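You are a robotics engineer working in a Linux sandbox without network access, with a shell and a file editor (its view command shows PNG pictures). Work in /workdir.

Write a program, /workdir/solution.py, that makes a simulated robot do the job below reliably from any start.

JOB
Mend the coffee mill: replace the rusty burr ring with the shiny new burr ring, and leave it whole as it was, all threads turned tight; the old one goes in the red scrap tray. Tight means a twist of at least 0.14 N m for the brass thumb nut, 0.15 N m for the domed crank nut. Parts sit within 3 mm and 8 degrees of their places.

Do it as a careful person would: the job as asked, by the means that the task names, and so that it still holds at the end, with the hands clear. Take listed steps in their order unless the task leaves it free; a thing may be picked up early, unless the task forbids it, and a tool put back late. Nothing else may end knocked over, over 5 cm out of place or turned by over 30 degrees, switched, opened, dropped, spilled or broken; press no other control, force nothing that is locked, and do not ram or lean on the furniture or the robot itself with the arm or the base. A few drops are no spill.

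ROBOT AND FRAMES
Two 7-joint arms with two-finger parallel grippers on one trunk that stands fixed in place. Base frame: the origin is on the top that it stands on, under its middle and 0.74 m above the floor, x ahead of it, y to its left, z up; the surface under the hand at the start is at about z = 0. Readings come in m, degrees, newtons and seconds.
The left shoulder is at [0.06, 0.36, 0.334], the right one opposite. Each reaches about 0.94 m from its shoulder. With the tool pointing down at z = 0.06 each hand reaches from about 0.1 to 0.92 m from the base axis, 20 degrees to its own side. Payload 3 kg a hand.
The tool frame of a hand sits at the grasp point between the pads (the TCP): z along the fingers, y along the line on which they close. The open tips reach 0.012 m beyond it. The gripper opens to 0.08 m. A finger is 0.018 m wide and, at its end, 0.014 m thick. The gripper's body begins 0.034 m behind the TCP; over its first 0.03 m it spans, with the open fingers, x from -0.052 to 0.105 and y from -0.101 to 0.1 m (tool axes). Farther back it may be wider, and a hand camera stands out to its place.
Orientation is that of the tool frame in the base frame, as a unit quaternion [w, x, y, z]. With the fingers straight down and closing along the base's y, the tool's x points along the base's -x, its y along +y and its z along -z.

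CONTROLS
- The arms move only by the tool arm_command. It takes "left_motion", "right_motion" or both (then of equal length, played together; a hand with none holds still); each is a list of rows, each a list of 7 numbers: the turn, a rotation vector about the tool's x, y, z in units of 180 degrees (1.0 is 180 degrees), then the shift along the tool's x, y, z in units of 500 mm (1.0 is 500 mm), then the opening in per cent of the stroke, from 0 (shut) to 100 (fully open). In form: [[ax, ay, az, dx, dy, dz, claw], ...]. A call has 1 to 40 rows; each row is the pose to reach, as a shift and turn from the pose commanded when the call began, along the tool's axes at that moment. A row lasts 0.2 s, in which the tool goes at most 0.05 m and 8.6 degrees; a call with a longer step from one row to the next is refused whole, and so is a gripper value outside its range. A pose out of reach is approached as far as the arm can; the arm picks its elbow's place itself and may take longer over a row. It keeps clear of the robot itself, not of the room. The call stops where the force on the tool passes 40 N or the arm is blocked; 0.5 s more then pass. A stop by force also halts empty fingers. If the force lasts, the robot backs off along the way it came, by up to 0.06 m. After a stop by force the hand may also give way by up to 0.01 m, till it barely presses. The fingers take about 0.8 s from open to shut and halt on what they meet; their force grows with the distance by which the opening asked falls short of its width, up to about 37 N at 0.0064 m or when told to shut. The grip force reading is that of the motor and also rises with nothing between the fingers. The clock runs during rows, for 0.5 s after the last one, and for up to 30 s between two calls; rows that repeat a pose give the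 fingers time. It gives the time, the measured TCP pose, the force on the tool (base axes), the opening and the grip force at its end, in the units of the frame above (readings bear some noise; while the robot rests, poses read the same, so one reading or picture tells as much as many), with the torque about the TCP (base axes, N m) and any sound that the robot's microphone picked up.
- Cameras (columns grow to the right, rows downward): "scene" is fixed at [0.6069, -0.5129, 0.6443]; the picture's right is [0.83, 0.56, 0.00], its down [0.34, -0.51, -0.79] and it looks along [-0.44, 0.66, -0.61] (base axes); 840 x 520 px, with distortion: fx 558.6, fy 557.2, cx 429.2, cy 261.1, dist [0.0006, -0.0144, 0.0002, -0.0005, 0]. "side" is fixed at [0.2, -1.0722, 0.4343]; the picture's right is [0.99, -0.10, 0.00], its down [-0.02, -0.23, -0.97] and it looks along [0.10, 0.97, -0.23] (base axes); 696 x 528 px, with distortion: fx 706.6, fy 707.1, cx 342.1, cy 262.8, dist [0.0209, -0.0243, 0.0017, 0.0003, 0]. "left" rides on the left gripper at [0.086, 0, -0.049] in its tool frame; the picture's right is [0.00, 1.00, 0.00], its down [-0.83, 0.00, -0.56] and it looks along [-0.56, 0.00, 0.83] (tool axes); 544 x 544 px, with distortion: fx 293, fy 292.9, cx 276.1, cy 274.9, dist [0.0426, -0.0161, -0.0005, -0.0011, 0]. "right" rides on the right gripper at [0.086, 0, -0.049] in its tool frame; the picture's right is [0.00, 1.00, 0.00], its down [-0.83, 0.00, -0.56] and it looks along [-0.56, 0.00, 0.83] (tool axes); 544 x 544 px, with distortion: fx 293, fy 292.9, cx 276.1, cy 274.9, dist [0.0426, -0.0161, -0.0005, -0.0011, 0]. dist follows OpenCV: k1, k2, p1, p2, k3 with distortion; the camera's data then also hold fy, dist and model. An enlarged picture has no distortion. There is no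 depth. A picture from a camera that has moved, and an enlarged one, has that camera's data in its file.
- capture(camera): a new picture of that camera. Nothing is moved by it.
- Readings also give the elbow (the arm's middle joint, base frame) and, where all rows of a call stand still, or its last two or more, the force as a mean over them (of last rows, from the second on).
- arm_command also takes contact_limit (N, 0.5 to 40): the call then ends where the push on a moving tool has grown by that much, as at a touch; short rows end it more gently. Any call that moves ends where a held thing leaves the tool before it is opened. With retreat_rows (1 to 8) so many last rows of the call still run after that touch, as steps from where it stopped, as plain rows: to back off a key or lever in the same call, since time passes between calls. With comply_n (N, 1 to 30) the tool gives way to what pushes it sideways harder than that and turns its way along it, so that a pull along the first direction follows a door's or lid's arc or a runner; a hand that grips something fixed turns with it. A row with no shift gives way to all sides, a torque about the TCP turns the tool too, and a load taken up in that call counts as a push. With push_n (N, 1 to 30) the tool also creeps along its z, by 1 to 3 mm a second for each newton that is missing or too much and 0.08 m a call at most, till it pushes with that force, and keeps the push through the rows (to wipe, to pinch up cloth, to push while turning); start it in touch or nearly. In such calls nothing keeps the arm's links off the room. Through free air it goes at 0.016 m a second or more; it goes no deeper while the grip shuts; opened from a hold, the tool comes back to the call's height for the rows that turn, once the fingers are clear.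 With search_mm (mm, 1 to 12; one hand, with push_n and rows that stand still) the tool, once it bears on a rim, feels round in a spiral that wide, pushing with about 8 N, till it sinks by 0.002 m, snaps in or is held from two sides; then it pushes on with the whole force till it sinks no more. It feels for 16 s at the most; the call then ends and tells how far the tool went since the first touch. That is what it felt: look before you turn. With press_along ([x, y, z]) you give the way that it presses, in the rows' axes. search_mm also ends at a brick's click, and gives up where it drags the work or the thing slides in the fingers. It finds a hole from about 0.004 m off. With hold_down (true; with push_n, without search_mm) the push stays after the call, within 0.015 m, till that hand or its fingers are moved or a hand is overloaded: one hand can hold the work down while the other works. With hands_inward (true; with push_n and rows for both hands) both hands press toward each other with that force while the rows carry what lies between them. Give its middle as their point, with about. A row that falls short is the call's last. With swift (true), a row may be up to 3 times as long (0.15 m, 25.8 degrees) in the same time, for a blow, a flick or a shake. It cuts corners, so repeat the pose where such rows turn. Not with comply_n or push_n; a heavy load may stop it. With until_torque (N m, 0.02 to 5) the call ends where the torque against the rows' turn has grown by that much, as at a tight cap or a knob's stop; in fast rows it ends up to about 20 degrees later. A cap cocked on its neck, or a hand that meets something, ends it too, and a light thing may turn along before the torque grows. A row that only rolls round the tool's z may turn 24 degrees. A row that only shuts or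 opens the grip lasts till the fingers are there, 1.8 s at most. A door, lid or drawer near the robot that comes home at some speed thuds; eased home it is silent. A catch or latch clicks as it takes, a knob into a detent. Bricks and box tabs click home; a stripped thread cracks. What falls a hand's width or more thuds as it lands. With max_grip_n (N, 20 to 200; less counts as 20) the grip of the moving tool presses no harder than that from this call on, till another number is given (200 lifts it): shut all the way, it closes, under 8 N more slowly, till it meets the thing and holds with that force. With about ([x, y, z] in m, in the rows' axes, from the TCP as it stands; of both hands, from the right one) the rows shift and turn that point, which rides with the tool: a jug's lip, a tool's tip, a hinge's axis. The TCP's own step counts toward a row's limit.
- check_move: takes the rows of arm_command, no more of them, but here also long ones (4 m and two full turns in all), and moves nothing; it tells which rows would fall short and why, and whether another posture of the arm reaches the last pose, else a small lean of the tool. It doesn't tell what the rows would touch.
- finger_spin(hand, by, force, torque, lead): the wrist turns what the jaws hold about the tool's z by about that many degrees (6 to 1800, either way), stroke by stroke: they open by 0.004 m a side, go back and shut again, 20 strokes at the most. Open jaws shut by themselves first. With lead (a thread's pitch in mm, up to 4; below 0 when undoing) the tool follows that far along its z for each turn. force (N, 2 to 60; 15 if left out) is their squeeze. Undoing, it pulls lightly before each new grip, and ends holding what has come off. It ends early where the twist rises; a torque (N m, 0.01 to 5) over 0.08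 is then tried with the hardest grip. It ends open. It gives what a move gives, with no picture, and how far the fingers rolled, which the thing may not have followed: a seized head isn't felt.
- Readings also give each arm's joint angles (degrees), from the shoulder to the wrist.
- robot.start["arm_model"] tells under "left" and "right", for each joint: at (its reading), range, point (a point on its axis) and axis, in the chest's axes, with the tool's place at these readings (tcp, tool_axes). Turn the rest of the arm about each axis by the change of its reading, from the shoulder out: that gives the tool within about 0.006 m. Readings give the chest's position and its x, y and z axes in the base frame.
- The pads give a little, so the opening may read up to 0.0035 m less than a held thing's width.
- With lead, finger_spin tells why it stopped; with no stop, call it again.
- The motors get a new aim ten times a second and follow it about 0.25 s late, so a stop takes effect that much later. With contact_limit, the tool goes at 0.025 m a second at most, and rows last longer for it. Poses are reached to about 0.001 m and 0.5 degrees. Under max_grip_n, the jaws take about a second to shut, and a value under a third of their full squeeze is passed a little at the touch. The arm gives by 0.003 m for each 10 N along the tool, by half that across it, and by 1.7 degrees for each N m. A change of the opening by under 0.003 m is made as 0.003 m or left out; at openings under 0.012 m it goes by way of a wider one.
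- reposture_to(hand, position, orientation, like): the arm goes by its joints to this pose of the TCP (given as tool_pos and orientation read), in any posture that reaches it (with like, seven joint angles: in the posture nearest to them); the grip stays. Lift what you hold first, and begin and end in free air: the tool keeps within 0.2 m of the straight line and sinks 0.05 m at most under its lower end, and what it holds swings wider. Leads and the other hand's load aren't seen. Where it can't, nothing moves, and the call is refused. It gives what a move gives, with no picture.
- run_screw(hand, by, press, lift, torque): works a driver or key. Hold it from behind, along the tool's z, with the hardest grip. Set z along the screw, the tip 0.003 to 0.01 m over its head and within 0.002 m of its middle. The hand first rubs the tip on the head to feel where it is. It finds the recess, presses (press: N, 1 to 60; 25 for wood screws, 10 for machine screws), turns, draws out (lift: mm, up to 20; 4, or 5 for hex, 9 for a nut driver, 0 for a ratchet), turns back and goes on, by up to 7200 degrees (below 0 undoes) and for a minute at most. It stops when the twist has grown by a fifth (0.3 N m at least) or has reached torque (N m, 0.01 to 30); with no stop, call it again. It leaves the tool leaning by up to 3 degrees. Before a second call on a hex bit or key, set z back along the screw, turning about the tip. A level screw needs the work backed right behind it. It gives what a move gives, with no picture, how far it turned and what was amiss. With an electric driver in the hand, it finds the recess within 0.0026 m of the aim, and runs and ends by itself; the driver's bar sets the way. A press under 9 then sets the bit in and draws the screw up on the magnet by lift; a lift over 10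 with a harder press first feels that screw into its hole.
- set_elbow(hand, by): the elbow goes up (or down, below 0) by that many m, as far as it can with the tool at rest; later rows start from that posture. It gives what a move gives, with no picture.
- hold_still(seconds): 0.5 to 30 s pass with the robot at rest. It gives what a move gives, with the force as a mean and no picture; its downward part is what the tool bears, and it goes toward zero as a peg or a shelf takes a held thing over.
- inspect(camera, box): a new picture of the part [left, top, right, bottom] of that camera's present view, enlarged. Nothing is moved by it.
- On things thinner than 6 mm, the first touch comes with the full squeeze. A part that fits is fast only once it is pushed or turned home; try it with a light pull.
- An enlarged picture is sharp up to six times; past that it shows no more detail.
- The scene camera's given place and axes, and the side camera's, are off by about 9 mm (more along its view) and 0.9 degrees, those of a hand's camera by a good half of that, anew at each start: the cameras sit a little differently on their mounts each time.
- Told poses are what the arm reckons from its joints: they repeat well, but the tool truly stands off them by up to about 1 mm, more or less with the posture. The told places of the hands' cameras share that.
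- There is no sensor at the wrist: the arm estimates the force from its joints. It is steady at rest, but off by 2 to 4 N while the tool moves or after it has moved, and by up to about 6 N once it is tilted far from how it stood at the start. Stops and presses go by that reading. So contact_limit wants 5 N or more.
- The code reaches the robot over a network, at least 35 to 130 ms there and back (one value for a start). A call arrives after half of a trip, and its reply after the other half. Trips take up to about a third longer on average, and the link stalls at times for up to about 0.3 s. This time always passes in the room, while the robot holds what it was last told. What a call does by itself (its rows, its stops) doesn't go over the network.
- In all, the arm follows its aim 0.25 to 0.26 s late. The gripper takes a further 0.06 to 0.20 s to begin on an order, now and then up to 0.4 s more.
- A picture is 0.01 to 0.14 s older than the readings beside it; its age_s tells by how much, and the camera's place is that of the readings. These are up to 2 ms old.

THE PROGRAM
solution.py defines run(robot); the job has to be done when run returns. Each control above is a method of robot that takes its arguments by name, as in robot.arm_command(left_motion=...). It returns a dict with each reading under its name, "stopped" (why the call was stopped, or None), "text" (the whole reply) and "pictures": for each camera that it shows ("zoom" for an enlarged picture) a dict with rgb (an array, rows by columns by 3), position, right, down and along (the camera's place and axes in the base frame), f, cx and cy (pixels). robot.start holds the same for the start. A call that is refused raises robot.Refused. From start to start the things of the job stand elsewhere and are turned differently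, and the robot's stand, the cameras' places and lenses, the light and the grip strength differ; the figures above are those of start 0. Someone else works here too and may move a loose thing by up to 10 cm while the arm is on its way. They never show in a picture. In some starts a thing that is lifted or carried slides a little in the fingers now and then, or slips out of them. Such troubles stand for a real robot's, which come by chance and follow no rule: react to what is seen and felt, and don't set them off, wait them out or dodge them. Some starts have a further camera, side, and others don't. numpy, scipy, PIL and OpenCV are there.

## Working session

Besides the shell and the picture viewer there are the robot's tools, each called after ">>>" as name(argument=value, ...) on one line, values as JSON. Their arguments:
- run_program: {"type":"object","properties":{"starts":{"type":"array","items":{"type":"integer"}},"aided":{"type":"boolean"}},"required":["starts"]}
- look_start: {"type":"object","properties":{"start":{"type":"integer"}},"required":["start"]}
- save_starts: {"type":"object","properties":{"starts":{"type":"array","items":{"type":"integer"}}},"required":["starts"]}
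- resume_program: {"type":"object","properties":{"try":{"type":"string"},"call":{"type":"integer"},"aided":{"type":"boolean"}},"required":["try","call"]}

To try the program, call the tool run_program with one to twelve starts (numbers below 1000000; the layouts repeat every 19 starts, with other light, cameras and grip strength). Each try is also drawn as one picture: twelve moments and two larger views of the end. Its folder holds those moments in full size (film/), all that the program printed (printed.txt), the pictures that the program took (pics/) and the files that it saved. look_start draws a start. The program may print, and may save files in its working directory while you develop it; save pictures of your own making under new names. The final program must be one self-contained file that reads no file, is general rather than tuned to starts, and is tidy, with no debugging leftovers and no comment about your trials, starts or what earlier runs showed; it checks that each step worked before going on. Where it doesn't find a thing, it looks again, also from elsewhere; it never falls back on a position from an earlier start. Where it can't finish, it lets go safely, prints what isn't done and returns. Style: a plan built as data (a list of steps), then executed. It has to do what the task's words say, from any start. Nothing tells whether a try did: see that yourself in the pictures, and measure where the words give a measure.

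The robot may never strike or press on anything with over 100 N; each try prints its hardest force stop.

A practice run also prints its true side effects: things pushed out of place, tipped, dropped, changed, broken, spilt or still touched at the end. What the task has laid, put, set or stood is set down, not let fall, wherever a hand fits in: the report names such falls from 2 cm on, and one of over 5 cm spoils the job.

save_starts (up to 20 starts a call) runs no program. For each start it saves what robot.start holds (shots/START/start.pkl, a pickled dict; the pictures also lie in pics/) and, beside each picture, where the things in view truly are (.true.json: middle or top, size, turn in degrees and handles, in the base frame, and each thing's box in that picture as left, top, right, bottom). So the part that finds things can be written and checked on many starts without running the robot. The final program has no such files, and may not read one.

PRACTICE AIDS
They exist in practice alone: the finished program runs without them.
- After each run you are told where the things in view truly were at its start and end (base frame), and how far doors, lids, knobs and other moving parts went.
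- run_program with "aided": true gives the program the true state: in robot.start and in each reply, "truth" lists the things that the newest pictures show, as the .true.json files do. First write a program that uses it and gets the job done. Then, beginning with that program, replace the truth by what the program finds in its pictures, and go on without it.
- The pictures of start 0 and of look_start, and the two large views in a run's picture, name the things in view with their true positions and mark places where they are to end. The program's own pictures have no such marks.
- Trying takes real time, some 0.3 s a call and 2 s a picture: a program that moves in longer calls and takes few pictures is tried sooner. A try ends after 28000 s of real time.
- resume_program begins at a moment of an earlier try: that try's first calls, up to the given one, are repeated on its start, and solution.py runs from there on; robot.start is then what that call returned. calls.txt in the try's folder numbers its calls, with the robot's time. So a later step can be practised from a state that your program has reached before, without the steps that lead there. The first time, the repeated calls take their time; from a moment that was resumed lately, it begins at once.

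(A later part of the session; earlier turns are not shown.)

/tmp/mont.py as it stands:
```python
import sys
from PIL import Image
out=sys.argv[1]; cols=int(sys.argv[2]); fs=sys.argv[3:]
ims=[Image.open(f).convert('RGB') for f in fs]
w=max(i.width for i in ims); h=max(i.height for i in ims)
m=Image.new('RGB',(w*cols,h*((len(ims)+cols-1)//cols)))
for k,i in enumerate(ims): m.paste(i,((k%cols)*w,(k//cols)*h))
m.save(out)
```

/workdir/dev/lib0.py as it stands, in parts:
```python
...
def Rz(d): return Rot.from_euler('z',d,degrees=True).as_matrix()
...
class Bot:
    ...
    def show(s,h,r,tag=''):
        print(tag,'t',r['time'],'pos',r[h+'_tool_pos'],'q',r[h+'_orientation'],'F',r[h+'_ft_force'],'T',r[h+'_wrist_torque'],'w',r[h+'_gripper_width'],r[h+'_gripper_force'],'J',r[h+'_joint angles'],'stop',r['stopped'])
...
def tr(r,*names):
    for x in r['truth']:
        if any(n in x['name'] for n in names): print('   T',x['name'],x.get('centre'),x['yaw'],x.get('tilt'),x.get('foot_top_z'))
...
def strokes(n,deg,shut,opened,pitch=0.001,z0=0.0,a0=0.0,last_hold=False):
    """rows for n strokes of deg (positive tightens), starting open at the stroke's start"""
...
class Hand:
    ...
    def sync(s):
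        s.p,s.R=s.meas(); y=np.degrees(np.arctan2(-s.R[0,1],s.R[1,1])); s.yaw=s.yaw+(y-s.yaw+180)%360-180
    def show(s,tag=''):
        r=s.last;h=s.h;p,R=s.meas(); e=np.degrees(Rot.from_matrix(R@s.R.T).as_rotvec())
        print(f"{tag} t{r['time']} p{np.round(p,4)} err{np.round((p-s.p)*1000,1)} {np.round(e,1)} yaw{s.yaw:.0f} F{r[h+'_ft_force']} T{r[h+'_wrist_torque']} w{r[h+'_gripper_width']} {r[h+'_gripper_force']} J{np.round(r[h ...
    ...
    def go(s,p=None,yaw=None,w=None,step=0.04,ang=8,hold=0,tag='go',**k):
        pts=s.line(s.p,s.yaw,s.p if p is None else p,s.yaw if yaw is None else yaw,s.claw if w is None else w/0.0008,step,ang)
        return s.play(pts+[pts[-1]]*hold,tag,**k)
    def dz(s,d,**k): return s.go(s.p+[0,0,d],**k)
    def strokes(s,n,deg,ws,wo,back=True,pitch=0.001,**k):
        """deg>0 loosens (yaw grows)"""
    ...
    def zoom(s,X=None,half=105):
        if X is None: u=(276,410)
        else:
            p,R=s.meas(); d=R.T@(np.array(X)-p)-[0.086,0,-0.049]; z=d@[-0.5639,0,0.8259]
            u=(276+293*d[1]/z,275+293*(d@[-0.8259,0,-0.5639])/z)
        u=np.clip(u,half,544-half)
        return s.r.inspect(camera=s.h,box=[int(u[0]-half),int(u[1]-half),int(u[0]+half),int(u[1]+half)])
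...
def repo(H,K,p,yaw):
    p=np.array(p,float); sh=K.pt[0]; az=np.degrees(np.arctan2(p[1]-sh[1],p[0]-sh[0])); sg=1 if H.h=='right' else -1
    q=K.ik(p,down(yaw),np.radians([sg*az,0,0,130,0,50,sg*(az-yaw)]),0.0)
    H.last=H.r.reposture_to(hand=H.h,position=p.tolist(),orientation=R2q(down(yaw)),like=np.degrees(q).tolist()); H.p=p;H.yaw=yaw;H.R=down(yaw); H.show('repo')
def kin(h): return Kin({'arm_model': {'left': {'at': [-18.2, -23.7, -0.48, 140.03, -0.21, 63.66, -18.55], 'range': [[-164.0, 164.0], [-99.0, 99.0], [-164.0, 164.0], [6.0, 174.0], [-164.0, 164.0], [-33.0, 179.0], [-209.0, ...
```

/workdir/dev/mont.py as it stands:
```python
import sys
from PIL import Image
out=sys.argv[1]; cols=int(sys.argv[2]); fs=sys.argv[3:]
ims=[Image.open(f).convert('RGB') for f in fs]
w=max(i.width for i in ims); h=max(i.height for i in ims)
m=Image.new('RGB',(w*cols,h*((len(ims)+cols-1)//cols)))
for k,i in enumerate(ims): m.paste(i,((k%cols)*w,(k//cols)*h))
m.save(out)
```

>>> resume_program(try="008_start3", call=11, aided=true)

```text
start 3: the program ran to its end; ended at 125 s after 34 calls; force stops 0; side effects: cm hopper is still touched; picture: runs/011_start3/film.png
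truly, at the start (base frame, m): coffee mill box middle [0.275, 0.17, 0.087], turned -64.0 degrees; grounds drawer middle [0.26, 0.163, 0.031], turned -64.0 degrees; shiny new burr ring middle [0.262, -0.001, 0.011], turned 11.0 degrees; copper hopper middle [0.275, 0.17, 0.118], turned -19.0 degrees; mill crank middle [0.292, 0.134, 0.166], turned -64.0 degrees; brass thumb nut middle [0.339, 0.148, 0.103], turned -64.0 degrees; brass thumb nut middle [0.211, 0.192, 0.103], turned -64.0 degrees; domed crank nut middle [0.275, 0.17, 0.171], turned -64.0 degrees; rusty burr ring middle [0.275, 0.17, 0.093], turned -64.0 degrees; scrap top [0.176, -0.197, 0.004], turned -63.0 degrees; leaflet middle [0.49, 0.045, 0.133], turned -92.0 degrees
truly, at the end (base frame, m): coffee mill box middle [0.275, 0.17, 0.087], turned -64.0 degrees; grounds drawer middle [0.26, 0.163, 0.031], turned -64.0 degrees; shiny new burr ring middle [0.262, -0.001, 0.011], turned 11.0 degrees; copper hopper middle [0.275, 0.17, 0.118], turned -19.0 degrees; mill crank middle [0.195, -0.03, 0.019], turned -51.0 degrees; brass thumb nut middle [0.339, 0.148, 0.103], turned -64.0 degrees; brass thumb nut middle [0.211, 0.192, 0.103], turned -64.0 degrees; rusty burr ring middle [0.275, 0.17, 0.093], turned -64.0 degrees; scrap top [0.176, -0.197, 0.004], turned -63.0 degrees; leaflet middle [0.491, 0.045, 0.133], turned -92.0 degrees; red scrap tray middle [0.176, -0.197, 0.011], turned -63.0 degrees
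.8, 1.8] T[0.06, -0.04, -0.07] w0.0353 0.0 J[65, 21, 4, 156, -19, 3, -43]  
go t103.2 p[ 0.1701 -0.0003  0.0734] err[ 0. -1. -1.] [ 0.1  0.2 -0. ] yaw130 F[2.5, -1.0, 0.2] T[0.09, 0.25, -0.05] w0.0353 0.2 J[53, 8, 17, 160, -9, 13, -50]  
   T mill crank [0.195, -0.03, 0.019] -51.0 0 [0.0, 0.037]
go t104.8 p[ 0.1712 -0.0011  0.24  ] err[ 1.2 -1.1  0. ] [0.1 0.3 0.2] yaw130 F[-0.3, -0.2, 0.5] T[0.05, -0.05, -0.14] w0.0353 0.1 J[54, -24, 20, 157, 11, 46, -65]  
go t106.4 p[0.2117 0.191  0.2404] err[ 1.  -1.1  0.4] [-0.   0.5  0.2] yaw135 F[0.8, -1.9, 0.8] T[0.23, -0.02, -0.08] w0.0323 0.0 J[52, 11, 24, 120, -5, 50, -57]  
go t107.5 p[0.211  0.1918 0.1506] err[ 0.3 -0.3  0.6] [0.2 0.4 0.2] yaw135 F[-0.6, -2.0, -0.3] T[0.16, -0.08, -0.05] w0.0323 0.1 J[53, 20, 22, 122, -11, 39, -53]  
go t109.0 p[0.2104 0.1918 0.114 ] err[-0.3 -0.3  0. ] [0.2 0.4 0.2] yaw135 F[-1.2, -1.2, 1.6] T[-0.07, -0.17, -0.06] w0.0323 0.1 J[56, 24, 18, 122, -12, 35, -52]  
go t109.8 p[0.2104 0.1917 0.114 ] err[-0.3 -0.4  0. ] [0.2 0.4 0.2] yaw135 F[-1.3, -1.1, 1.9] T[-0.09, -0.2, -0.05] w0.0323 0.2 J[56, 24, 18, 122, -12, 35, -52]  
go t113.0 p[0.2106 0.1917 0.1145] err[-0.1 -0.4  0.5] [0.1 0.1 0.5] yaw187 F[2.1, -1.5, 2.4] T[0.08, 0.27, -0.1] w0.0323 0.1 J[46, 26, 28, 122, -21, 36, -99]  
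   T coffee mill box [0.275, 0.17, 0.087] -64.0 0 [0.0, 0.174]
go t113.7 p[0.2107 0.1919 0.1108] err[-0.  -0.2 -0.2] [0.1 0.1 0.3] yaw187 F[1.0, -2.6, 3.9] T[0.14, 0.09, 0.01] w0.0323 0.0 J[46, 27, 28, 122, -21, 36, -98]  
go t116.9 p[0.2107 0.1919 0.1114] err[-0.  -0.2  0.4] [0.2 0.3 0.1] yaw135 F[0.3, 0.8, 0.3] T[-0.36, -0.09, -0.03] w0.0323 0.1 J[55, 25, 20, 122, -14, 34, -51]  
   T coffee mill box [0.275, 0.17, 0.087] -64.0 0 [0.0, 0.174]
go t117.6 p[0.211  0.1919 0.1079] err[ 0.3 -0.2 -0.1] [0.2 0.3 0.2] yaw135 F[1.2, 0.7, 2.5] T[-0.28, 0.15, 0.04] w0.0323 0.1 J[55, 25, 19, 122, -14, 34, -51]  
go t120.8 p[0.2105 0.1915 0.1082] err[-0.2 -0.6  0.2] [ 0.1  0.1 -0.1] yaw187 F[1.0, -1.4, 1.9] T[-0.01, 0.2, -0.12] w0.0323 0.0 J[47, 27, 28, 122, -21, 36, -98]  
   T coffee mill box [0.275, 0.17, 0.087] -64.0 0 [0.0, 0.174]
go t121.5 p[0.2101 0.1914 0.105 ] err[-0.6 -0.7  0. ] [ 0.1  0.1 -0.2] yaw187 F[0.4, -1.3, 2.2] T[0.01, 0.25, -0.11] w0.0323 0.1 J[47, 27, 28, 122, -21, 35, -98]  
go t124.7 p[0.2108 0.1926 0.1051] err[0.1 0.5 0.1] [ 0.4  0.3 -0. ] yaw135 F[2.2, -0.9, 1.0] T[0.29, 0.2, -0.11] w0.0326 0.9 J[55, 26, 19, 122, -14, 34, -51]  
   T coffee mill box [0.275, 0.17, 0.087] -64.0 0 [0.0, 0.174]
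```

```bash
cd /workdir; D=$(ls -d runs/* | tail -1); echo $D; cat $D/printed.txt | sed 's/err\[[^]]*\] \[[^]]*\]//' | cut -c1-220; cat $D/calls.txt | tail -32 | tr '\n' ';'; python3 dev/mont.py /tmp/b.png 3 $D/pics/*zoom.png
```

```text
runs/011_start3
go t75.3 p[0.2744 0.1695 0.2456]  yaw290 F[0.1, -1.5, 0.2] T[0.06, -0.02, -0.19] w0.023 20.0 J[0, 29, 73, 118, -33, 58, -200]  
repo t79.7 p[ 0.32   -0.0802  0.2497]  yaw90 F[-0.3, -1.7, 1.7] T[0.06, 0.15, -0.13] w0.023 20.0 J[47, -22, 0, 155, 0, 47, -43]  
go t81.5 p[ 0.3196 -0.0808  0.0199]  yaw90 F[0.9, -3.0, 0.1] T[0.3, 0.05, -0.04] w0.023 20.5 J[47, 20, 0, 156, -1, 4, -42]  
go t83.3 p[ 0.3202 -0.0798  0.0147]  yaw90 F[-0.4, -1.8, 1.1] T[0.04, -0.11, -0.11] w0.023 20.3 J[47, 21, 0, 156, -2, 4, -42] stopped in row 6 (right hand): the force on the tool changed by as much as was asked; the comm
   T domed crank nut [0.32, -0.08, 0.011] 16.0 0 [0.002, 0.021]
go t84.5 p[ 0.3202 -0.0798  0.0146]  yaw90 F[-0.5, -1.9, 1.5] T[0.05, -0.13, -0.12] w0.0399 0.0 J[47, 21, 0, 156, -2, 4, -42]  
go t86.5 p[ 0.3199 -0.0809  0.2502]  yaw90 F[1.6, -2.3, 0.1] T[0.13, 0.14, -0.16] w0.0399 0.0 J[44, -22, 3, 155, 1, 47, -44]  
go t89.2 p[0.2757 0.1692 0.2208]  yaw116 F[0.4, -0.5, 1.7] T[-0.19, 0.05, -0.06] w0.0349 0.1 J[54, 12, 14, 121, -4, 47, -45]  
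go t90.3 p[0.2759 0.1691 0.1622]  yaw116 F[0.1, -2.1, -1.1] T[0.14, -0.06, -0.07] w0.0349 0.1 J[54, 18, 14, 123, -6, 40, -44]  
go t92.1 p[0.2758 0.1691 0.1623]  yaw116 F[-0.2, -2.4, -0.9] T[0.16, 0.01, -0.04] w0.0195 33.9 J[54, 18, 14, 123, -6, 40, -44]  
   T coffee mill box [0.275, 0.17, 0.087] -64.0 0 [0.0, 0.174]
   T mill crank [0.293, 0.133, 0.163] -64.0 5 [0.141, 0.186]
go t93.8 p[0.2759 0.1699 0.1769]  yaw116 F[1.1, -3.3, -1.6] T[0.16, -0.02, -0.29] w0.0195 34.1 J[54, 16, 14, 122, -6, 42, -44]  
   T coffee mill box [0.275, 0.17, 0.087] -64.0 0 [0.0, 0.174]
   T mill crank [0.293, 0.134, 0.178] -64.0 5 [0.155, 0.201]
go t94.7 p[0.2751 0.1696 0.2469]  yaw116 F[0.5, -2.1, -0.3] T[0.15, 0.01, -0.2] w0.0195 34.1 J[53, 10, 15, 120, -3, 51, -46]  
   T coffee mill box [0.275, 0.17, 0.087] -64.0 0 [0.0, 0.174]
   T mill crank [0.292, 0.133, 0.248] -64.0 5 [0.225, 0.271]
go t96.4 p[ 0.1708 -0.0009  0.2403]  yaw130 F[0.5, 0.5, -0.7] T[-0.13, 0.11, -0.01] w0.0195 33.2 J[60, -23, 13, 157, 8, 46, -63]  
go t98.2 p[0.1699 0.0002 0.026 ]  yaw130 F[0.4, -2.3, 0.8] T[0.16, 0.08, -0.08] w0.0195 33.8 J[64, 18, 4, 157, -18, 5, -43]  
   T mill crank [0.195, -0.031, 0.027] -50.0 4 [0.005, 0.05]
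go t101.0 p[0.1701 0.0007 0.0144]  yaw130 F[0.8, -0.6, 2.1] T[0.06, 0.0, -0.04] w0.0193 34.0 J[66, 21, 2, 156, -20, 3, -42] stopped in row 10 (right hand): the force on the tool changed by as much as was asked; the comma
   T mill crank [0.195, -0.03, 0.019] -51.0 0 [0.0, 0.037]
go t102.2 p[0.1702 0.0006 0.0144]  yaw130 F[0.4, -0.8, 1.8] T[0.06, -0.04, -0.07] w0.0353 0.0 J[65, 21, 4, 156, -19, 3, -43]  
go t103.2 p[ 0.1701 -0.0003  0.0734]  yaw130 F[2.5, -1.0, 0.2] T[0.09, 0.25, -0.05] w0.0353 0.2 J[53, 8, 17, 160, -9, 13, -50]  
   T mill crank [0.195, -0.03, 0.019] -51.0 0 [0.0, 0.037]
go t104.8 p[ 0.1712 -0.0011  0.24  ]  yaw130 F[-0.3, -0.2, 0.5] T[0.05, -0.05, -0.14] w0.0353 0.1 J[54, -24, 20, 157, 11, 46, -65]  
go t106.4 p[0.2117 0.191  0.2404]  yaw135 F[0.8, -1.9, 0.8] T[0.23, -0.02, -0.08] w0.0323 0.0 J[52, 11, 24, 120, -5, 50, -57]  
go t107.5 p[0.211  0.1918 0.1506]  yaw135 F[-0.6, -2.0, -0.3] T[0.16, -0.08, -0.05] w0.0323 0.1 J[53, 20, 22, 122, -11, 39, -53]  
go t109.0 p[0.2104 0.1918 0.114 ]  yaw135 F[-1.2, -1.2, 1.6] T[-0.07, -0.17, -0.06] w0.0323 0.1 J[56, 24, 18, 122, -12, 35, -52]  
go t109.8 p[0.2104 0.1917 0.114 ]  yaw135 F[-1.3, -1.1, 1.9] T[-0.09, -0.2, -0.05] w0.0323 0.2 J[56, 24, 18, 122, -12, 35, -52]  
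go t113.0 p[0.2106 0.1917 0.1145]  yaw187 F[2.1, -1.5, 2.4] T[0.08, 0.27, -0.1] w0.0323 0.1 J[46, 26, 28, 122, -21, 36, -99]  
   T coffee mill box [0.275, 0.17, 0.087] -64.0 0 [0.0, 0.174]
go t113.7 p[0.2107 0.1919 0.1108]  yaw187 F[1.0, -2.6, 3.9] T[0.14, 0.09, 0.01] w0.0323 0.0 J[46, 27, 28, 122, -21, 36, -98]  
go t116.9 p[0.2107 0.1919 0.1114]  yaw135 F[0.3, 0.8, 0.3] T[-0.36, -0.09, -0.03] w0.0323 0.1 J[55, 25, 20, 122, -14, 34, -51]  
   T coffee mill box [0.275, 0.17, 0.087] -64.0 0 [0.0, 0.174]
go t117.6 p[0.211  0.1919 0.1079]  yaw135 F[1.2, 0.7, 2.5] T[-0.28, 0.15, 0.04] w0.0323 0.1 J[55, 25, 19, 122, -14, 34, -51]  
go t120.8 p[0.2105 0.1915 0.1082]  yaw187 F[1.0, -1.4, 1.9] T[-0.01, 0.2, -0.12] w0.0323 0.0 J[47, 27, 28, 122, -21, 36, -98]  
   T coffee mill box [0.275, 0.17, 0.087] -64.0 0 [0.0, 0.174]
go t121.5 p[0.2101 0.1914 0.105 ]  yaw187 F[0.4, -1.3, 2.2] T[0.01, 0.25, -0.11] w0.0323 0.1 J[47, 27, 28, 122, -21, 35, -98]  
go t124.7 p[0.2108 0.1926 0.1051]  yaw135 F[2.2, -0.9, 1.0] T[0.29, 0.2, -0.11] w0.0326 0.9 J[55, 26, 19, 122, -14, 34, -51]  
   T coffee mill box [0.275, 0.17, 0.087] -64.0 0 [0.0, 0.174]
14 81.5 s arm_command;15 83.3 s arm_command;16 84.5 s arm_command;17 86.5 s arm_command;18 89.2 s arm_command;19 90.3 s arm_command;20 90.4 s inspect;21 92.1 s arm_command;22 92.2 s inspect;23 93.8 s arm_command;24 94.7 s arm_command;25 94.8 s inspect;26 96.4 s arm_command;27 98.2 s arm_command;28 101.0 s arm_command;29 102.2 s arm_command;30 103.2 s arm_command;31 103.3 s inspect;32 104.8 s arm_command;33 106.4 s arm_command;34 107.5 s arm_command;35 107.6 s inspect;36 109.0 s arm_command;37 109.0 s inspect;38 109.8 s arm_command;39 113.0 s arm_command;40 113.7 s arm_command;41 116.9 s arm_command;42 117.6 s arm_command;43 120.8 s arm_command;44 121.5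 s arm_command;45 124.7 s arm_command;
```

View /tmp/b.png

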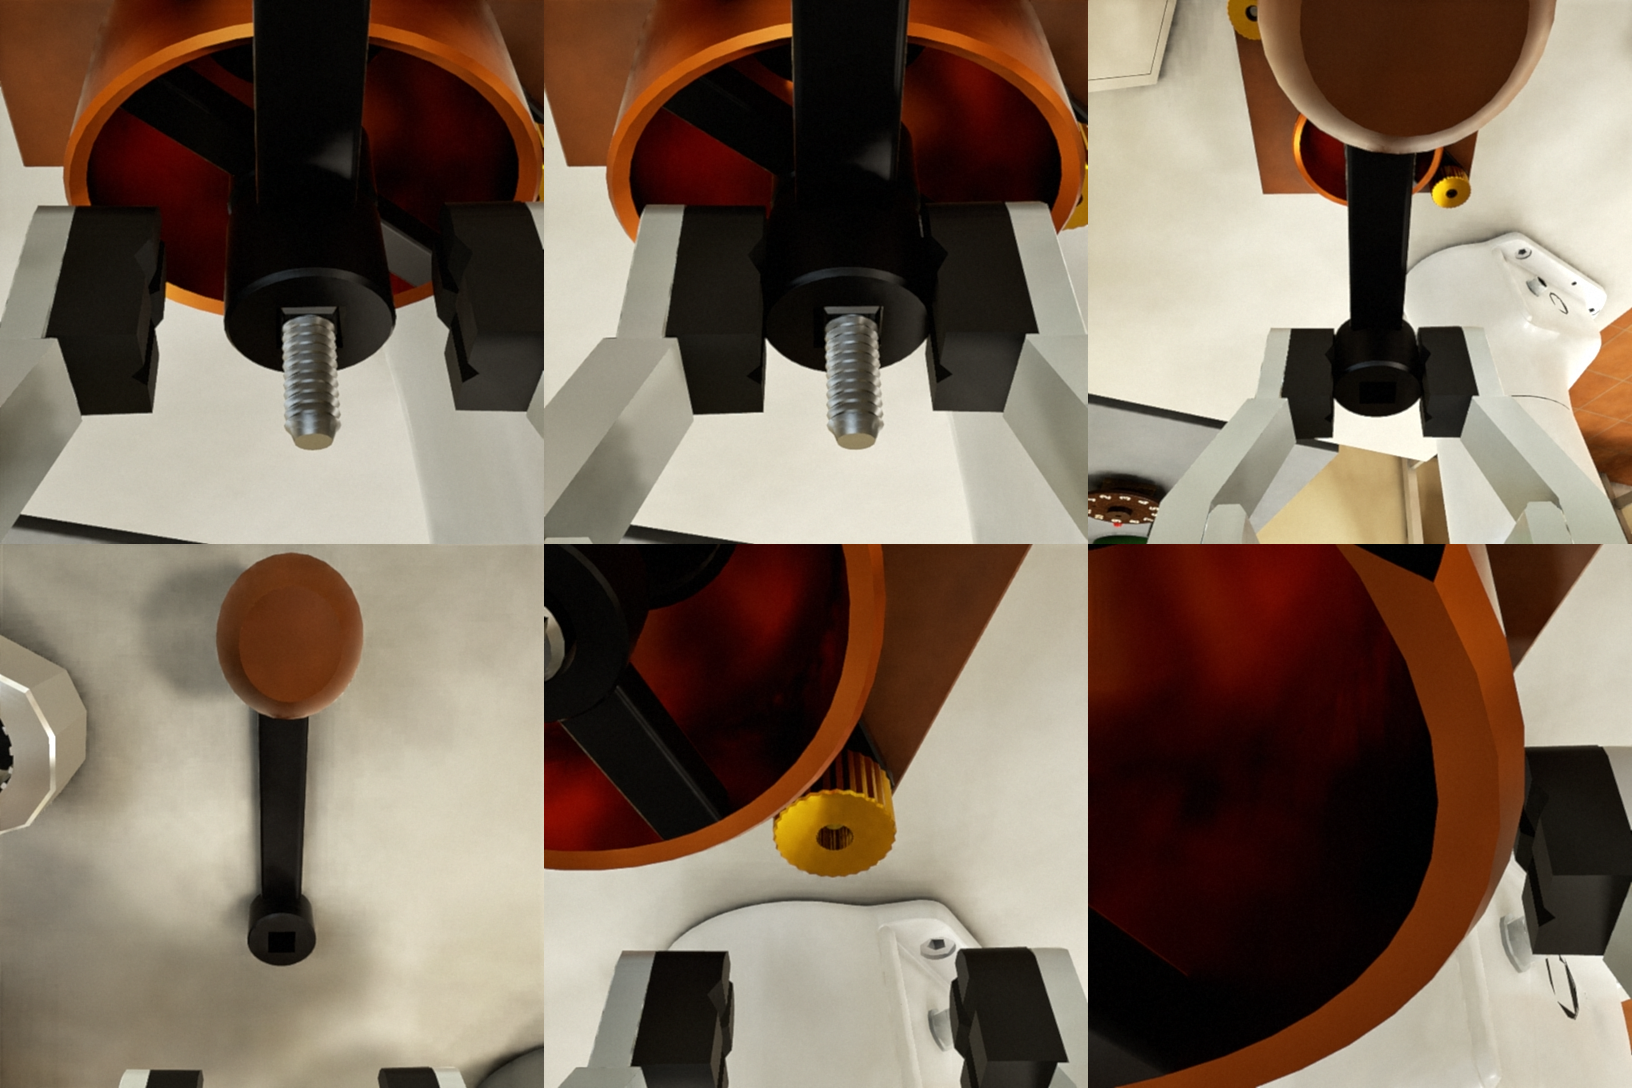

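```bash
cd /workdir; cat dev/lib0.py > solution.py; cat >> solution.py <<'E'
def run(robot):
    H=Hand(robot,'right'); H.yaw=135; H.sync(); K=kin('right')
    c=np.array([0.275,0.170,0])
    for ang,P in ((161,[0.28,-0.13,0]),(-19,[0.30,-0.2,0])):
        B=c+Rz(ang)@[0.068,0,0]; P=np.array(P)
        repo(H,K,B+[0,0,0.24],113); H.go(B+[0,0,0.15],w=0.03); H.zoom(B+[0,0,0.11],150); H.go(B+[0,0,0.115],step=0.01)
        for i in range(9):
            H.strokes(3,96*0.995,0.018,0.029,back=i<8); 
            print('   ',[(x['centre'],x['yaw'],x['tilt'],x['foot_top_z']) for x in H.last['truth'] if 'thumb' in x['name'] and np.hypot(*(np.array(x['centre'])-B)[:2])<0.02])
        H.zoom(); H.go(yaw=161); H.dz(0.012,step=0.002); tr(H.last,'thumb','box'); H.go(B+[0,0,0.24]); H.zoom()
        H.go(P+[0,0,0.24],30); H.go(P+[0,0,0.03]); H.go(P+[0,0,0.0195],step=0.002); H.go(w=0.04); H.dz(0.05); H.zoom(P+[0,0,0.01],70); tr(H.last,'thumb')
        H.go(P+[0,0,0.24])
    repo(H,K,c+[0,0,0.22],71); H.go(w=0.08); H.zoom(c+[0,0,0.11],170); H.go(c+[0,0,0.145],step=0.02); H.go(w=0); H.zoom(None,200); tr(H.last,'hopper','box')
    H.dz(0.02,step=0.003); tr(H.last,'hopper','box'); H.go(c+[0,0,0.25],step=0.01); H.zoom(H.p-[0,0,0.03],250); tr(H.last,'hopper','box','rusty')
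    P=np.array([0.33,-0.33,0]); H.go(P+[0,0,0.25],30); H.go(P+[0,0,0.065]); H.go(P+[0,0,0.055],step=0.002); H.go(w=0.08); H.dz(0.06); H.zoom(P+[0,0,0.03],200); tr(H.last,'hopper')
    H.go(P+[0,0,0.25])
    for yaw in (26,116,170):
        repo(H,K,c+[0,0,0.21],yaw); H.zoom(c+[0,0,0.11],170)
    N=np.array([0.262,-0.001,0])
    repo(H,K,N+[0,0,0.22],30); H.go(N+[0,0,0.06]); H.zoom(N,80); H.go(N+[0,0,0.24])
E
```

```text
(no output)
```

>>> resume_program(try="011_start3", call=33, aided=true)

```text
start 3: the program crashed; ended at 338 s after 62 calls; force stops 1, the hardest at 41 N; side effects: cm hopper is still touched; picture: runs/012_start3/film.png
truly, at the start (base frame, m): coffee mill box middle [0.275, 0.17, 0.087], turned -64.0 degrees; grounds drawer middle [0.26, 0.163, 0.031], turned -64.0 degrees; shiny new burr ring middle [0.262, -0.001, 0.011], turned 11.0 degrees; copper hopper middle [0.275, 0.17, 0.118], turned -19.0 degrees; mill crank middle [0.292, 0.134, 0.166], turned -64.0 degrees; brass thumb nut middle [0.339, 0.148, 0.103], turned -64.0 degrees; brass thumb nut middle [0.211, 0.192, 0.103], turned -64.0 degrees; domed crank nut middle [0.275, 0.17, 0.171], turned -64.0 degrees; rusty burr ring middle [0.275, 0.17, 0.093], turned -64.0 degrees; scrap top [0.176, -0.197, 0.004], turned -63.0 degrees; leaflet middle [0.49, 0.045, 0.133], turned -92.0 degrees
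truly, at the end (base frame, m): coffee mill box middle [0.328, -0.332, 0.088], turned -101.0 degrees; grounds drawer middle [0.312, -0.329, 0.032], turned -102.0 degrees; shiny new burr ring middle [0.262, -0.001, 0.011], turned 11.0 degrees; copper hopper middle [0.328, -0.333, 0.119], turned -57.0 degrees; mill crank middle [0.195, -0.03, 0.019], turned -51.0 degrees; brass thumb nut middle [0.366, -0.389, 0.109], turned -81.0 degrees; brass thumb nut middle [0.29, -0.276, 0.11], turned -72.0 degrees; domed crank nut middle [0.321, -0.08, 0.01], turned 17.0 degrees; scrap top [0.176, -0.197, 0.004], turned -63.0 degrees; red scrap tray middle [0.176, -0.197, 0.011], turned -63.0 degrees; leaflet middle [0.491, 0.045, 0.133], turned -92.0 degrees
0.1705 0.1446] err[ 0.5  0.5 -0.4] [ 0.1  0.1 -0.1] yaw71 F[-0.2, -2.9, 2.9] T[0.14, 0.13, 0.07] w0.0638 34.3 J[66, 20, 2, 123, -1, 38, -3]  
   T coffee mill box [0.274, 0.167, 0.087] -62.0 0 [0.0, 0.174]
   T copper hopper [0.274, 0.167, 0.118] -17.0 0 [0.09, 0.146]
go t328.5 p[0.2751 0.1706 0.166 ] err[0.1 0.6 1. ] [ 0.3  0.  -0.1] yaw71 F[3.3, -1.4, -17.7] T[0.24, 0.33, -0.19] w0.0638 34.0 J[66, 17, 2, 122, -1, 40, -2]  
   T coffee mill box [0.274, 0.167, 0.102] -62.0 0 [0.015, 0.189]
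   T copper hopper [0.274, 0.167, 0.139] -17.0 0 [0.111, 0.168]
go t330.8 p[0.2748 0.1697 0.2498] err[-0.2 -0.3 -0.2] [ 0.2  0.1 -0.1] yaw71 F[-0.3, -0.5, -17.7] T[0.06, -0.04, -0.3] w0.0638 34.2 J[65, 9, 3, 120, 0, 51, -3]  
   T coffee mill box [0.273, 0.166, 0.186] -62.0 1 [0.098, 0.274]
   T copper hopper [0.273, 0.166, 0.223] -17.0 0 [0.195, 0.252]
   T rusty burr ring [0.274, 0.166, 0.192] -62.0 1 [0.181, 0.203]
go t334.8 p[ 0.3307 -0.3298  0.2501] err[0.7 0.2 0.1] [-0.1 -0.   0.2] yaw30 F[0.3, -1.4, -16.9] T[0.05, 0.11, -0.2] w0.0637 34.3 J[26, -50, -22, 172, -20, 58, -8]  
go t337.6 p[ 0.3322 -0.3304  0.1494] err[0. 0. 0.] [0. 0. 0.] yaw30 F[-6.8, -4.1, 0.9] T[0.13, 0.3, 0.01] w0.0636 33.8 J[-42, -48, 67, 173, 60, 51, -64] stopped in row 5 (right hand): the force on the tool passed its limit at 41 N (the readings are from after the stop); the commanded pose is now the measured one 
Traceback (most recent call last):
  File "solution.py", line 168, in run
    P=np.array([0.33,-0.33,0]); H.go(P+[0,0,0.25],30); H.go(P+[0,0,0.065]); H.go(P+[0,0,0.055],step=0.002); H.go(w=0.08); H.dz(0.06); H.zoom(P+[0,0,0.03],200); tr(H.last,'hopper')
                                                                            ~~~~^^^^^^^^^^^^^^^^^^^^^^^^^^
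  File "solution.py", line 102, in go
    return s.play(pts+[pts[-1]]*hold,tag,**k)
           ~~~~~~^^^^^^^^^^^^^^^^^^^^^^^^^^^^
  File "solution.py", line 89, in play
    s.last=s.r.arm_command(**{s.h+'_motion':rows},**k)
           ~~~~~~~~~~~~~~~^^^^^^^^^^^^^^^^^^^^^^^^^^^^
Refused: the rows must be a list of 1 to 40 entries
```

```bash
cd /workdir; D=$(ls -d runs/* | tail -1); echo $D; cat $D/printed.txt | grep -v '^go' | sed 's/ J\[[^]]*\]//' | cut -c1-170; tail -3 $D/calls.txt; python3 dev/mont.py /tmp/b.png 4 $D/pics/*zoom.png
```

```text
runs/012_start3
repo t107.7 p[0.211  0.1919 0.2402] err[ 0.3 -0.2  0.2] [ 0.1 -0.1 -0.2] yaw113 F[-0.2, -2.3, -0.6] T[0.14, -0.1, -0.18] w0.0323 0.0  
strokes t119.5 p[0.2114 0.1924 0.116 ] err[0.7 0.3 0.2] [ 0.2  0.1 -0.4] yaw113 F[2.4, -0.4, 0.2] T[-0.14, 0.18, -0.1] w0.0288 0.1  
    [([0.21, 0.193, 0.104], -136.0, 0, [0.096, 0.112])]
strokes t128.6 p[0.2109 0.1919 0.1165] err[ 0.2 -0.2 -0.1] [-0.1  0.1 -0.2] yaw113 F[-1.9, -0.5, 0.9] T[-0.01, -0.25, -0.15] w0.0293 0.0  
    [([0.21, 0.193, 0.105], 149.0, 0, [0.097, 0.113])]
strokes t138.0 p[0.2106 0.1922 0.1176] err[-0.1  0.1  0.2] [-0.   0.2 -0.3] yaw113 F[1.8, -2.8, 0.3] T[0.17, 0.04, -0.07] w0.0288 0.1  
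    [([0.21, 0.193, 0.105], 77.0, 0, [0.097, 0.113])]
strokes t147.8 p[0.2108 0.1925 0.1184] err[0.1 0.4 0.2] [ 0.2  0.  -0.6] yaw113 F[0.4, -1.6, 1.6] T[0.16, 0.22, 0.07] w0.0291 0.0  
    [([0.21, 0.193, 0.106], 7.0, 0, [0.098, 0.114])]
strokes t157.2 p[0.2112 0.192  0.1189] err[ 0.5 -0.1 -0.1] [-0.2 -0.1 -0.6] yaw113 F[-0.9, -2.7, 0.2] T[0.29, -0.07, -0.16] w0.0291 0.1  
    [([0.209, 0.193, 0.107], -68.0, 0, [0.099, 0.115])]
strokes t166.6 p[0.2105 0.1923 0.12  ] err[-0.2  0.2  0.2] [ 0.1  0.1 -0.3] yaw113 F[-0.6, -0.6, 1.6] T[-0.01, 0.02, -0.04] w0.0288 0.1  
    [([0.209, 0.193, 0.108], -137.0, 0, [0.1, 0.116])]
strokes t175.9 p[0.2114 0.1921 0.1207] err[ 0.7 -0.   0.1] [ 0.1  0.1 -0.6] yaw113 F[0.3, -2.5, 2.0] T[0.14, -0.02, -0.08] w0.0293 0.0  
    [([0.208, 0.193, 0.109], 150.0, 0, [0.101, 0.117])]
strokes t185.7 p[0.211  0.1919 0.1213] err[ 0.3 -0.2 -0.1] [ 0.1  0.2 -0.6] yaw113 F[0.6, -1.8, 1.6] T[0.07, 0.15, -0.01] w0.0291 0.0  
    [([0.208, 0.194, 0.109], 82.0, 0, [0.101, 0.117])]
strokes t194.1 p[0.21   0.194  0.1228] err[-0.7  1.9  0.6] [0.1 0.1 0.1] yaw209 F[-3.1, 2.9, 0.6] T[0.06, -0.09, -0.32] w0.0209 19.7  
    [([0.209, 0.193, 0.11], 15.0, 0, [0.102, 0.118])]
   T coffee mill box [0.275, 0.171, 0.09] -63.0 2 [0.0, 0.179]
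   T brass thumb nut [0.34, 0.149, 0.104] -63.0 2 [0.095, 0.112]
   T brass thumb nut [0.211, 0.191, 0.114] -34.0 2 [0.105, 0.122]
   T brass thumb nut [0.334, 0.151, 0.103] -62.0 0 [0.095, 0.111]
   T brass thumb nut [0.205, 0.192, 0.109] -34.0 0 [0.101, 0.117]
repo t212.1 p[0.3392 0.1485 0.2399] err[-0.1  0.6 -0.1] [ 0.  -0.2  0. ] yaw113 F[1.5, -2.1, -0.2] T[0.18, 0.04, -0.19] w0.04 0.0  
strokes t224.3 p[0.3397 0.1484 0.1156] err[ 0.4  0.5 -0.2] [-0.3 -0.2 -0.3] yaw113 F[0.4, -0.6, 0.3] T[-0.18, -0.08, -0.18] w0.0288 0.0  
    [([0.338, 0.149, 0.104], -136.0, 0, [0.096, 0.112])]
strokes t234.1 p[0.3394 0.1478 0.1165] err[ 0.1 -0.1 -0.1] [ 0.2 -0.3 -0.7] yaw113 F[-0.6, -0.9, 0.2] T[-0.06, -0.03, -0.08] w0.0293 0.0  
    [([0.338, 0.148, 0.105], 152.0, 0, [0.097, 0.113])]
strokes t243.5 p[0.3394 0.1475 0.117 ] err[ 0.1 -0.4 -0.4] [ 0.2  0.  -0.6] yaw113 F[-0.3, -3.1, -0.1] T[0.35, -0.01, -0.01] w0.0291 0.1  
    [([0.339, 0.148, 0.105], 80.0, 0, [0.097, 0.113])]
strokes t252.8 p[0.3393 0.1483 0.1183] err[0.  0.4 0.1] [ 0.   0.  -0.6] yaw113 F[0.7, -1.6, -0.3] T[-0.03, 0.08, -0.14] w0.029 0.1  
    [([0.339, 0.148, 0.106], 9.0, 0, [0.098, 0.114])]
strokes t262.4 p[0.3396 0.1483 0.1191] err[0.3 0.4 0.1] [-0.3  0.  -0.2] yaw113 F[-0.8, -3.5, 0.9] T[0.23, -0.11, -0.11] w0.0293 0.2  
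    [([0.339, 0.148, 0.107], -65.0, 0, [0.099, 0.115])]
strokes t271.8 p[0.3391 0.1485 0.1201] err[-0.2  0.6  0.3] [ 0.3  0.2 -0.4] yaw113 F[0.3, -1.9, -0.7] T[0.14, -0.01, -0.01] w0.0288 0.0  
    [([0.339, 0.148, 0.108], -136.0, 0, [0.1, 0.116])]
strokes t281.9 p[0.3395 0.148  0.1206] err[0.2 0.1 0. ] [ 0.1 -0.1 -0.4] yaw113 F[0.6, -0.6, 0.9] T[-0.07, 0.05, -0.1] w0.0293 0.0  
    [([0.339, 0.148, 0.109], 148.0, 0, [0.101, 0.117])]
strokes t291.5 p[0.3395 0.1478 0.1208] err[ 0.2 -0.1 -0.6] [ 0.2 -0.3 -0.7] yaw113 F[-0.1, -1.9, 0.8] T[-0.14, 0.01, -0.09] w0.0288 0.0  
    [([0.339, 0.148, 0.109], 76.0, 0, [0.101, 0.117])]
strokes t299.7 p[0.3394 0.1482 0.122 ] err[ 0.1  0.3 -0.2] [-0.   0.1  0.1] yaw209 F[1.2, -2.5, -0.4] T[0.17, 0.2, -0.19] w0.0211 19.5  
    [([0.339, 0.148, 0.11], 4.0, 0, [0.101, 0.118])]
   T coffee mill box [0.274, 0.167, 0.087] -62.0 0 [0.0, 0.174]
   T brass thumb nut [0.339, 0.147, 0.109] -34.0 0 [0.101, 0.117]
   T brass thumb nut [0.209, 0.187, 0.109] -33.0 0 [0.101, 0.117]
   T brass thumb nut [0.339, 0.147, 0.109] -34.0 0 [0.101, 0.117]
   T brass thumb nut [0.209, 0.187, 0.109] -33.0 0 [0.101, 0.117]
repo t322.0 p[0.2749 0.17   0.2194] err[-0.1  0.  -0.6] [ 0.1  0.1 -0.1] yaw71 F[0.0, -2.7, -1.0] T[0.17, -0.02, 0.0] w0.0402 0.0  
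   T coffee mill box [0.274, 0.167, 0.087] -62.0 0 [0.0, 0.174]
   T copper hopper [0.274, 0.167, 0.118] -17.0 0 [0.09, 0.146]
   T coffee mill box [0.274, 0.167, 0.102] -62.0 0 [0.015, 0.189]
   T copper hopper [0.274, 0.167, 0.139] -17.0 0 [0.111, 0.168]
   T coffee mill box [0.273, 0.166, 0.186] -62.0 1 [0.098, 0.274]
   T copper hopper [0.273, 0.166, 0.223] -17.0 0 [0.195, 0.252]
   T rusty burr ring [0.274, 0.166, 0.192] -62.0 1 [0.181, 0.203]
Traceback (most recent call last):
  File "solution.py", line 168, in run
    P=np.array([0.33,-0.33,0]); H.go(P+[0,0,0.25],30); H.go(P+[0,0,0.065]); H.go(P+[0,0,0.055],step=0.002); H.go(w=0.08); H.dz(0.06); H.zoom(P+[0,0,0.03],200); tr(H.last,
                                                                            ~~~~^^^^^^^^^^^^^^^^^^^^^^^^^^
  File "solution.py", line 102, in go
    return s.play(pts+[pts[-1]]*hold,tag,**k)
           ~~~~~~^^^^^^^^^^^^^^^^^^^^^^^^^^^^
  File "solution.py", line 89, in play
    s.last=s.r.arm_command(**{s.h+'_motion':rows},**k)
           ~~~~~~~~~~~~~~~^^^^^^^^^^^^^^^^^^^^^^^^^^^^
Refused: the rows must be a list of 1 to 40 entries
92 330.9 s inspect
93 334.8 s arm_command
94 337.6 s arm_command
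```

View /tmp/b.png

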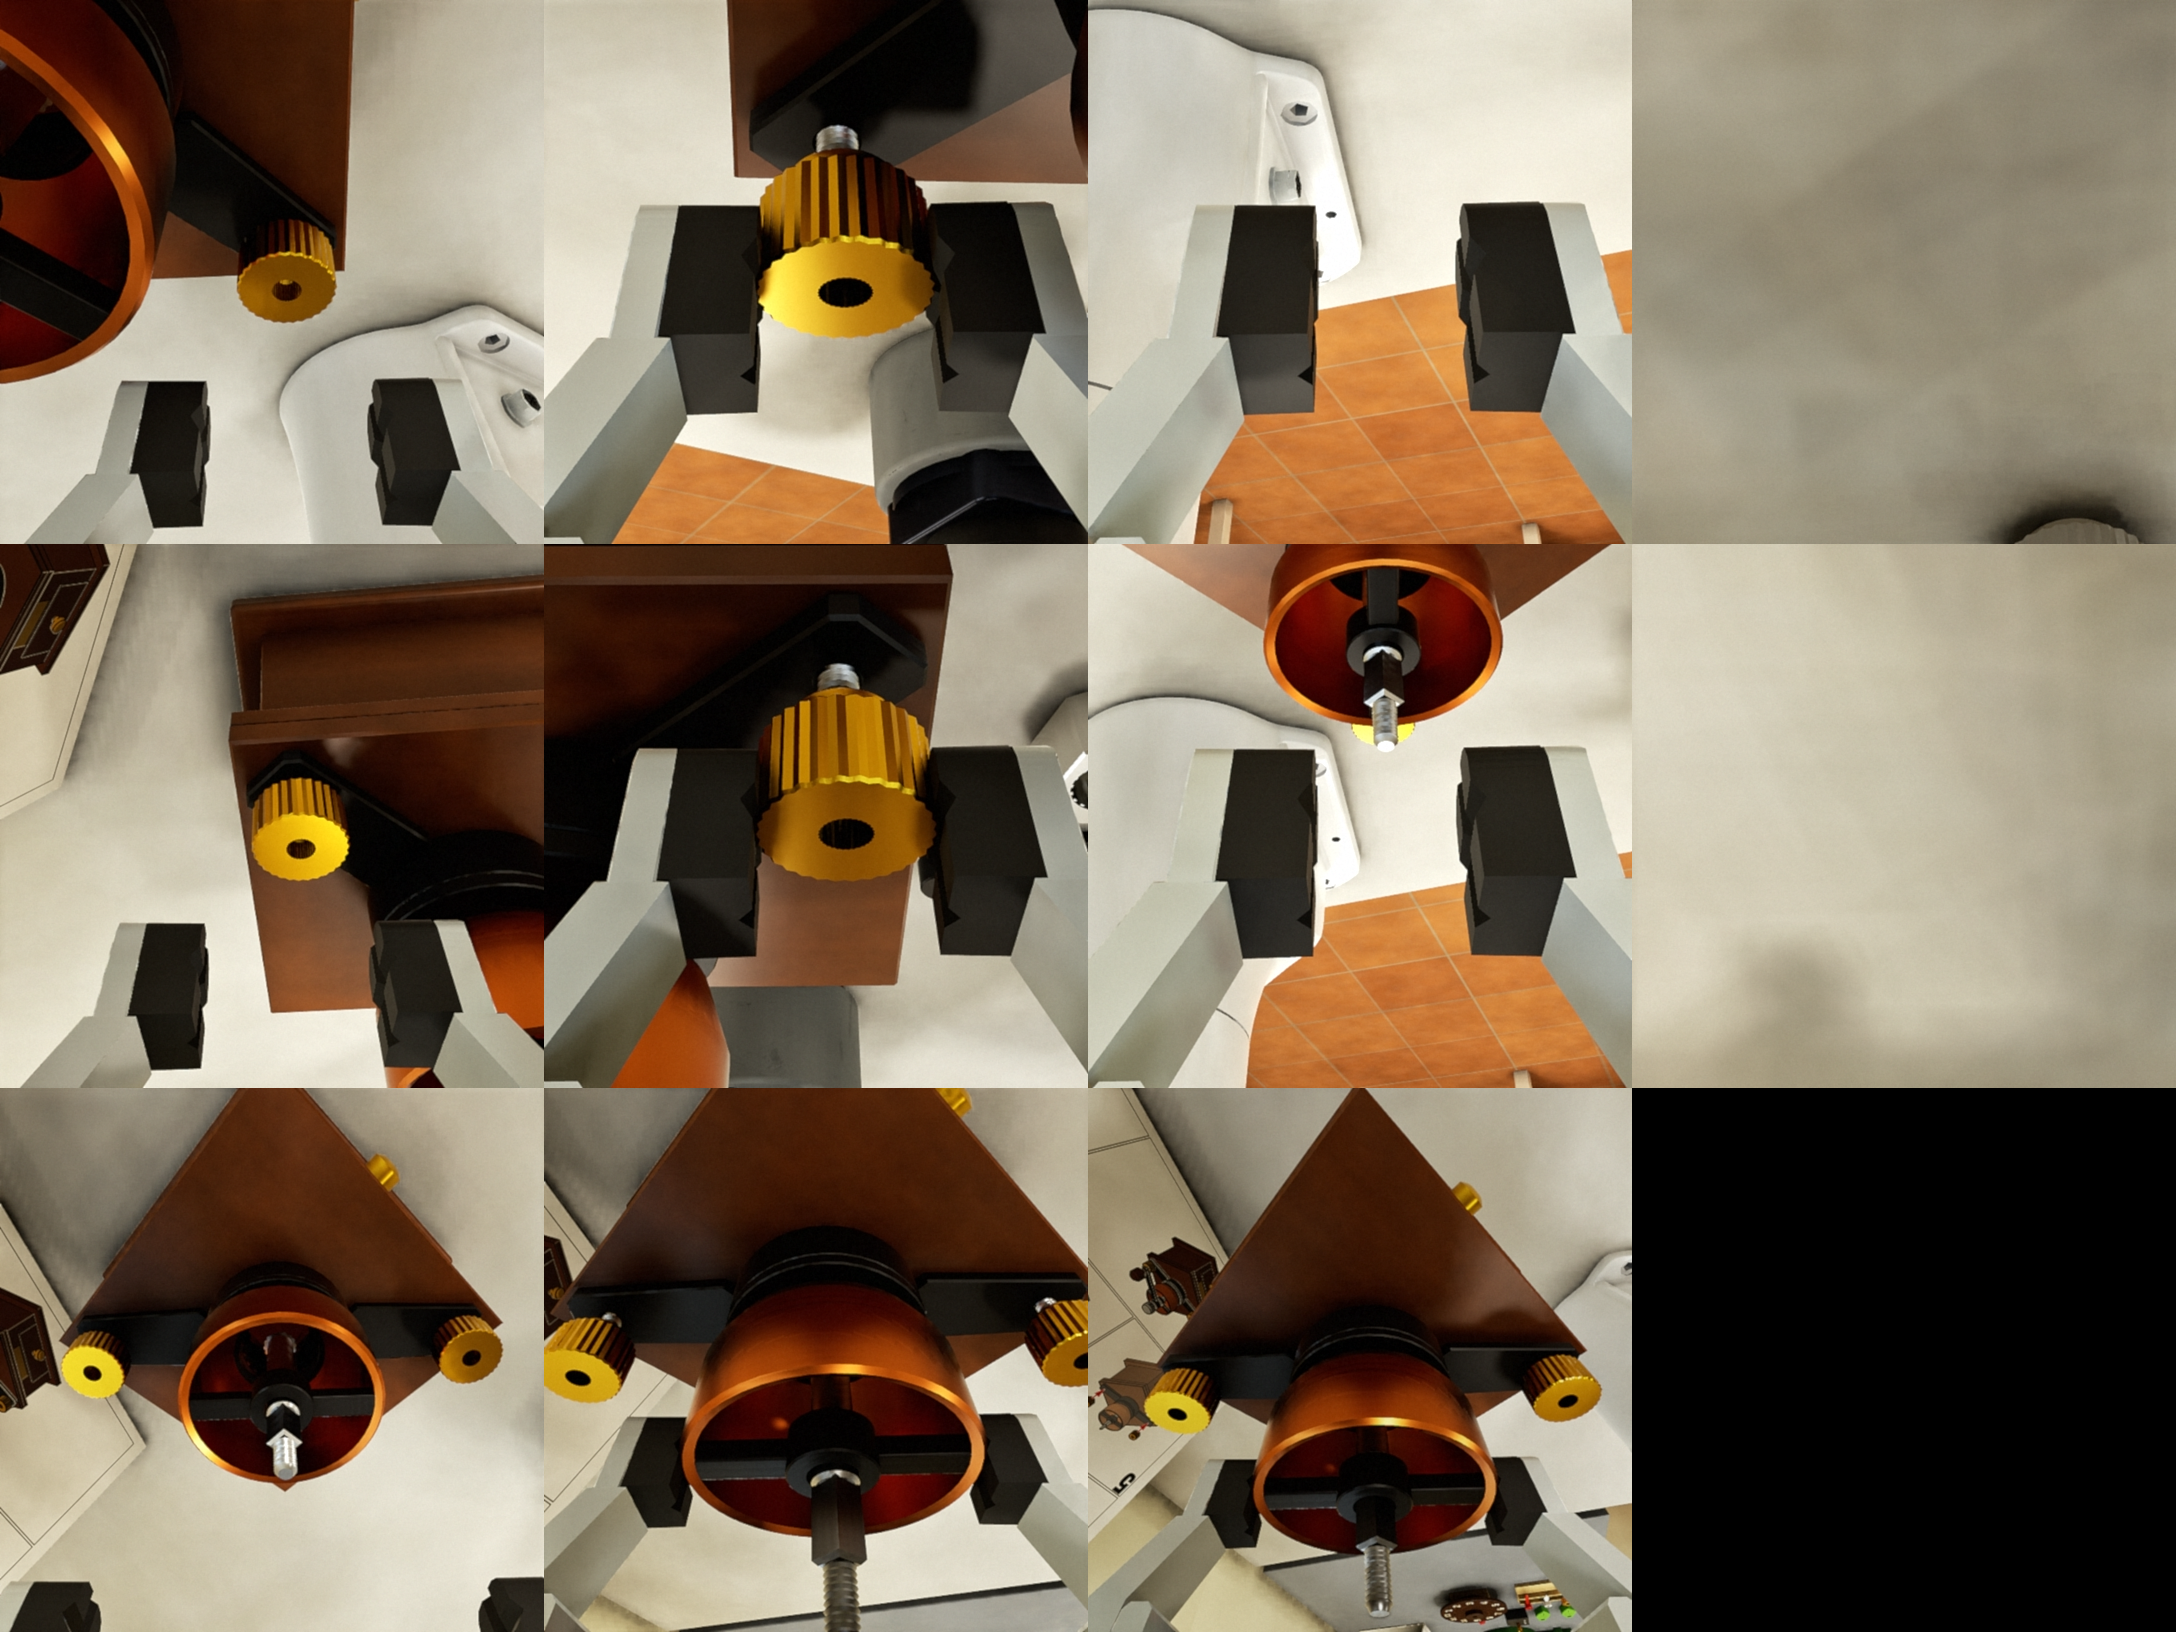

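```bash
cd /workdir; cat dev/lib0.py > solution.py; cat >> solution.py <<'E'
def run(robot):
    H=Hand(robot,'right'); H.yaw=135; H.sync(); K=kin('right')
    c=np.array([0.275,0.170,0]); B=c+Rz(161)@[0.068,0,0]
    repo(H,K,B+[0,0,0.24],113); H.go(B+[0,0,0.15],w=0.034)
    for z in (0.127,0.124,0.121,0.118,0.115):
        H.go(B+[0,0,z],tag=None)
        for k in range(2):
            H.go(yaw=208.5,ang=23.9,tag=None); H.go(yaw=113,ang=23.9,tag=None)
        H.show(str(z)); tr(H.last,'box','thumb')
    for y in (137,161,185,208.5): H.go(yaw=y,ang=23.9)
E
```

```text
(no output)
```

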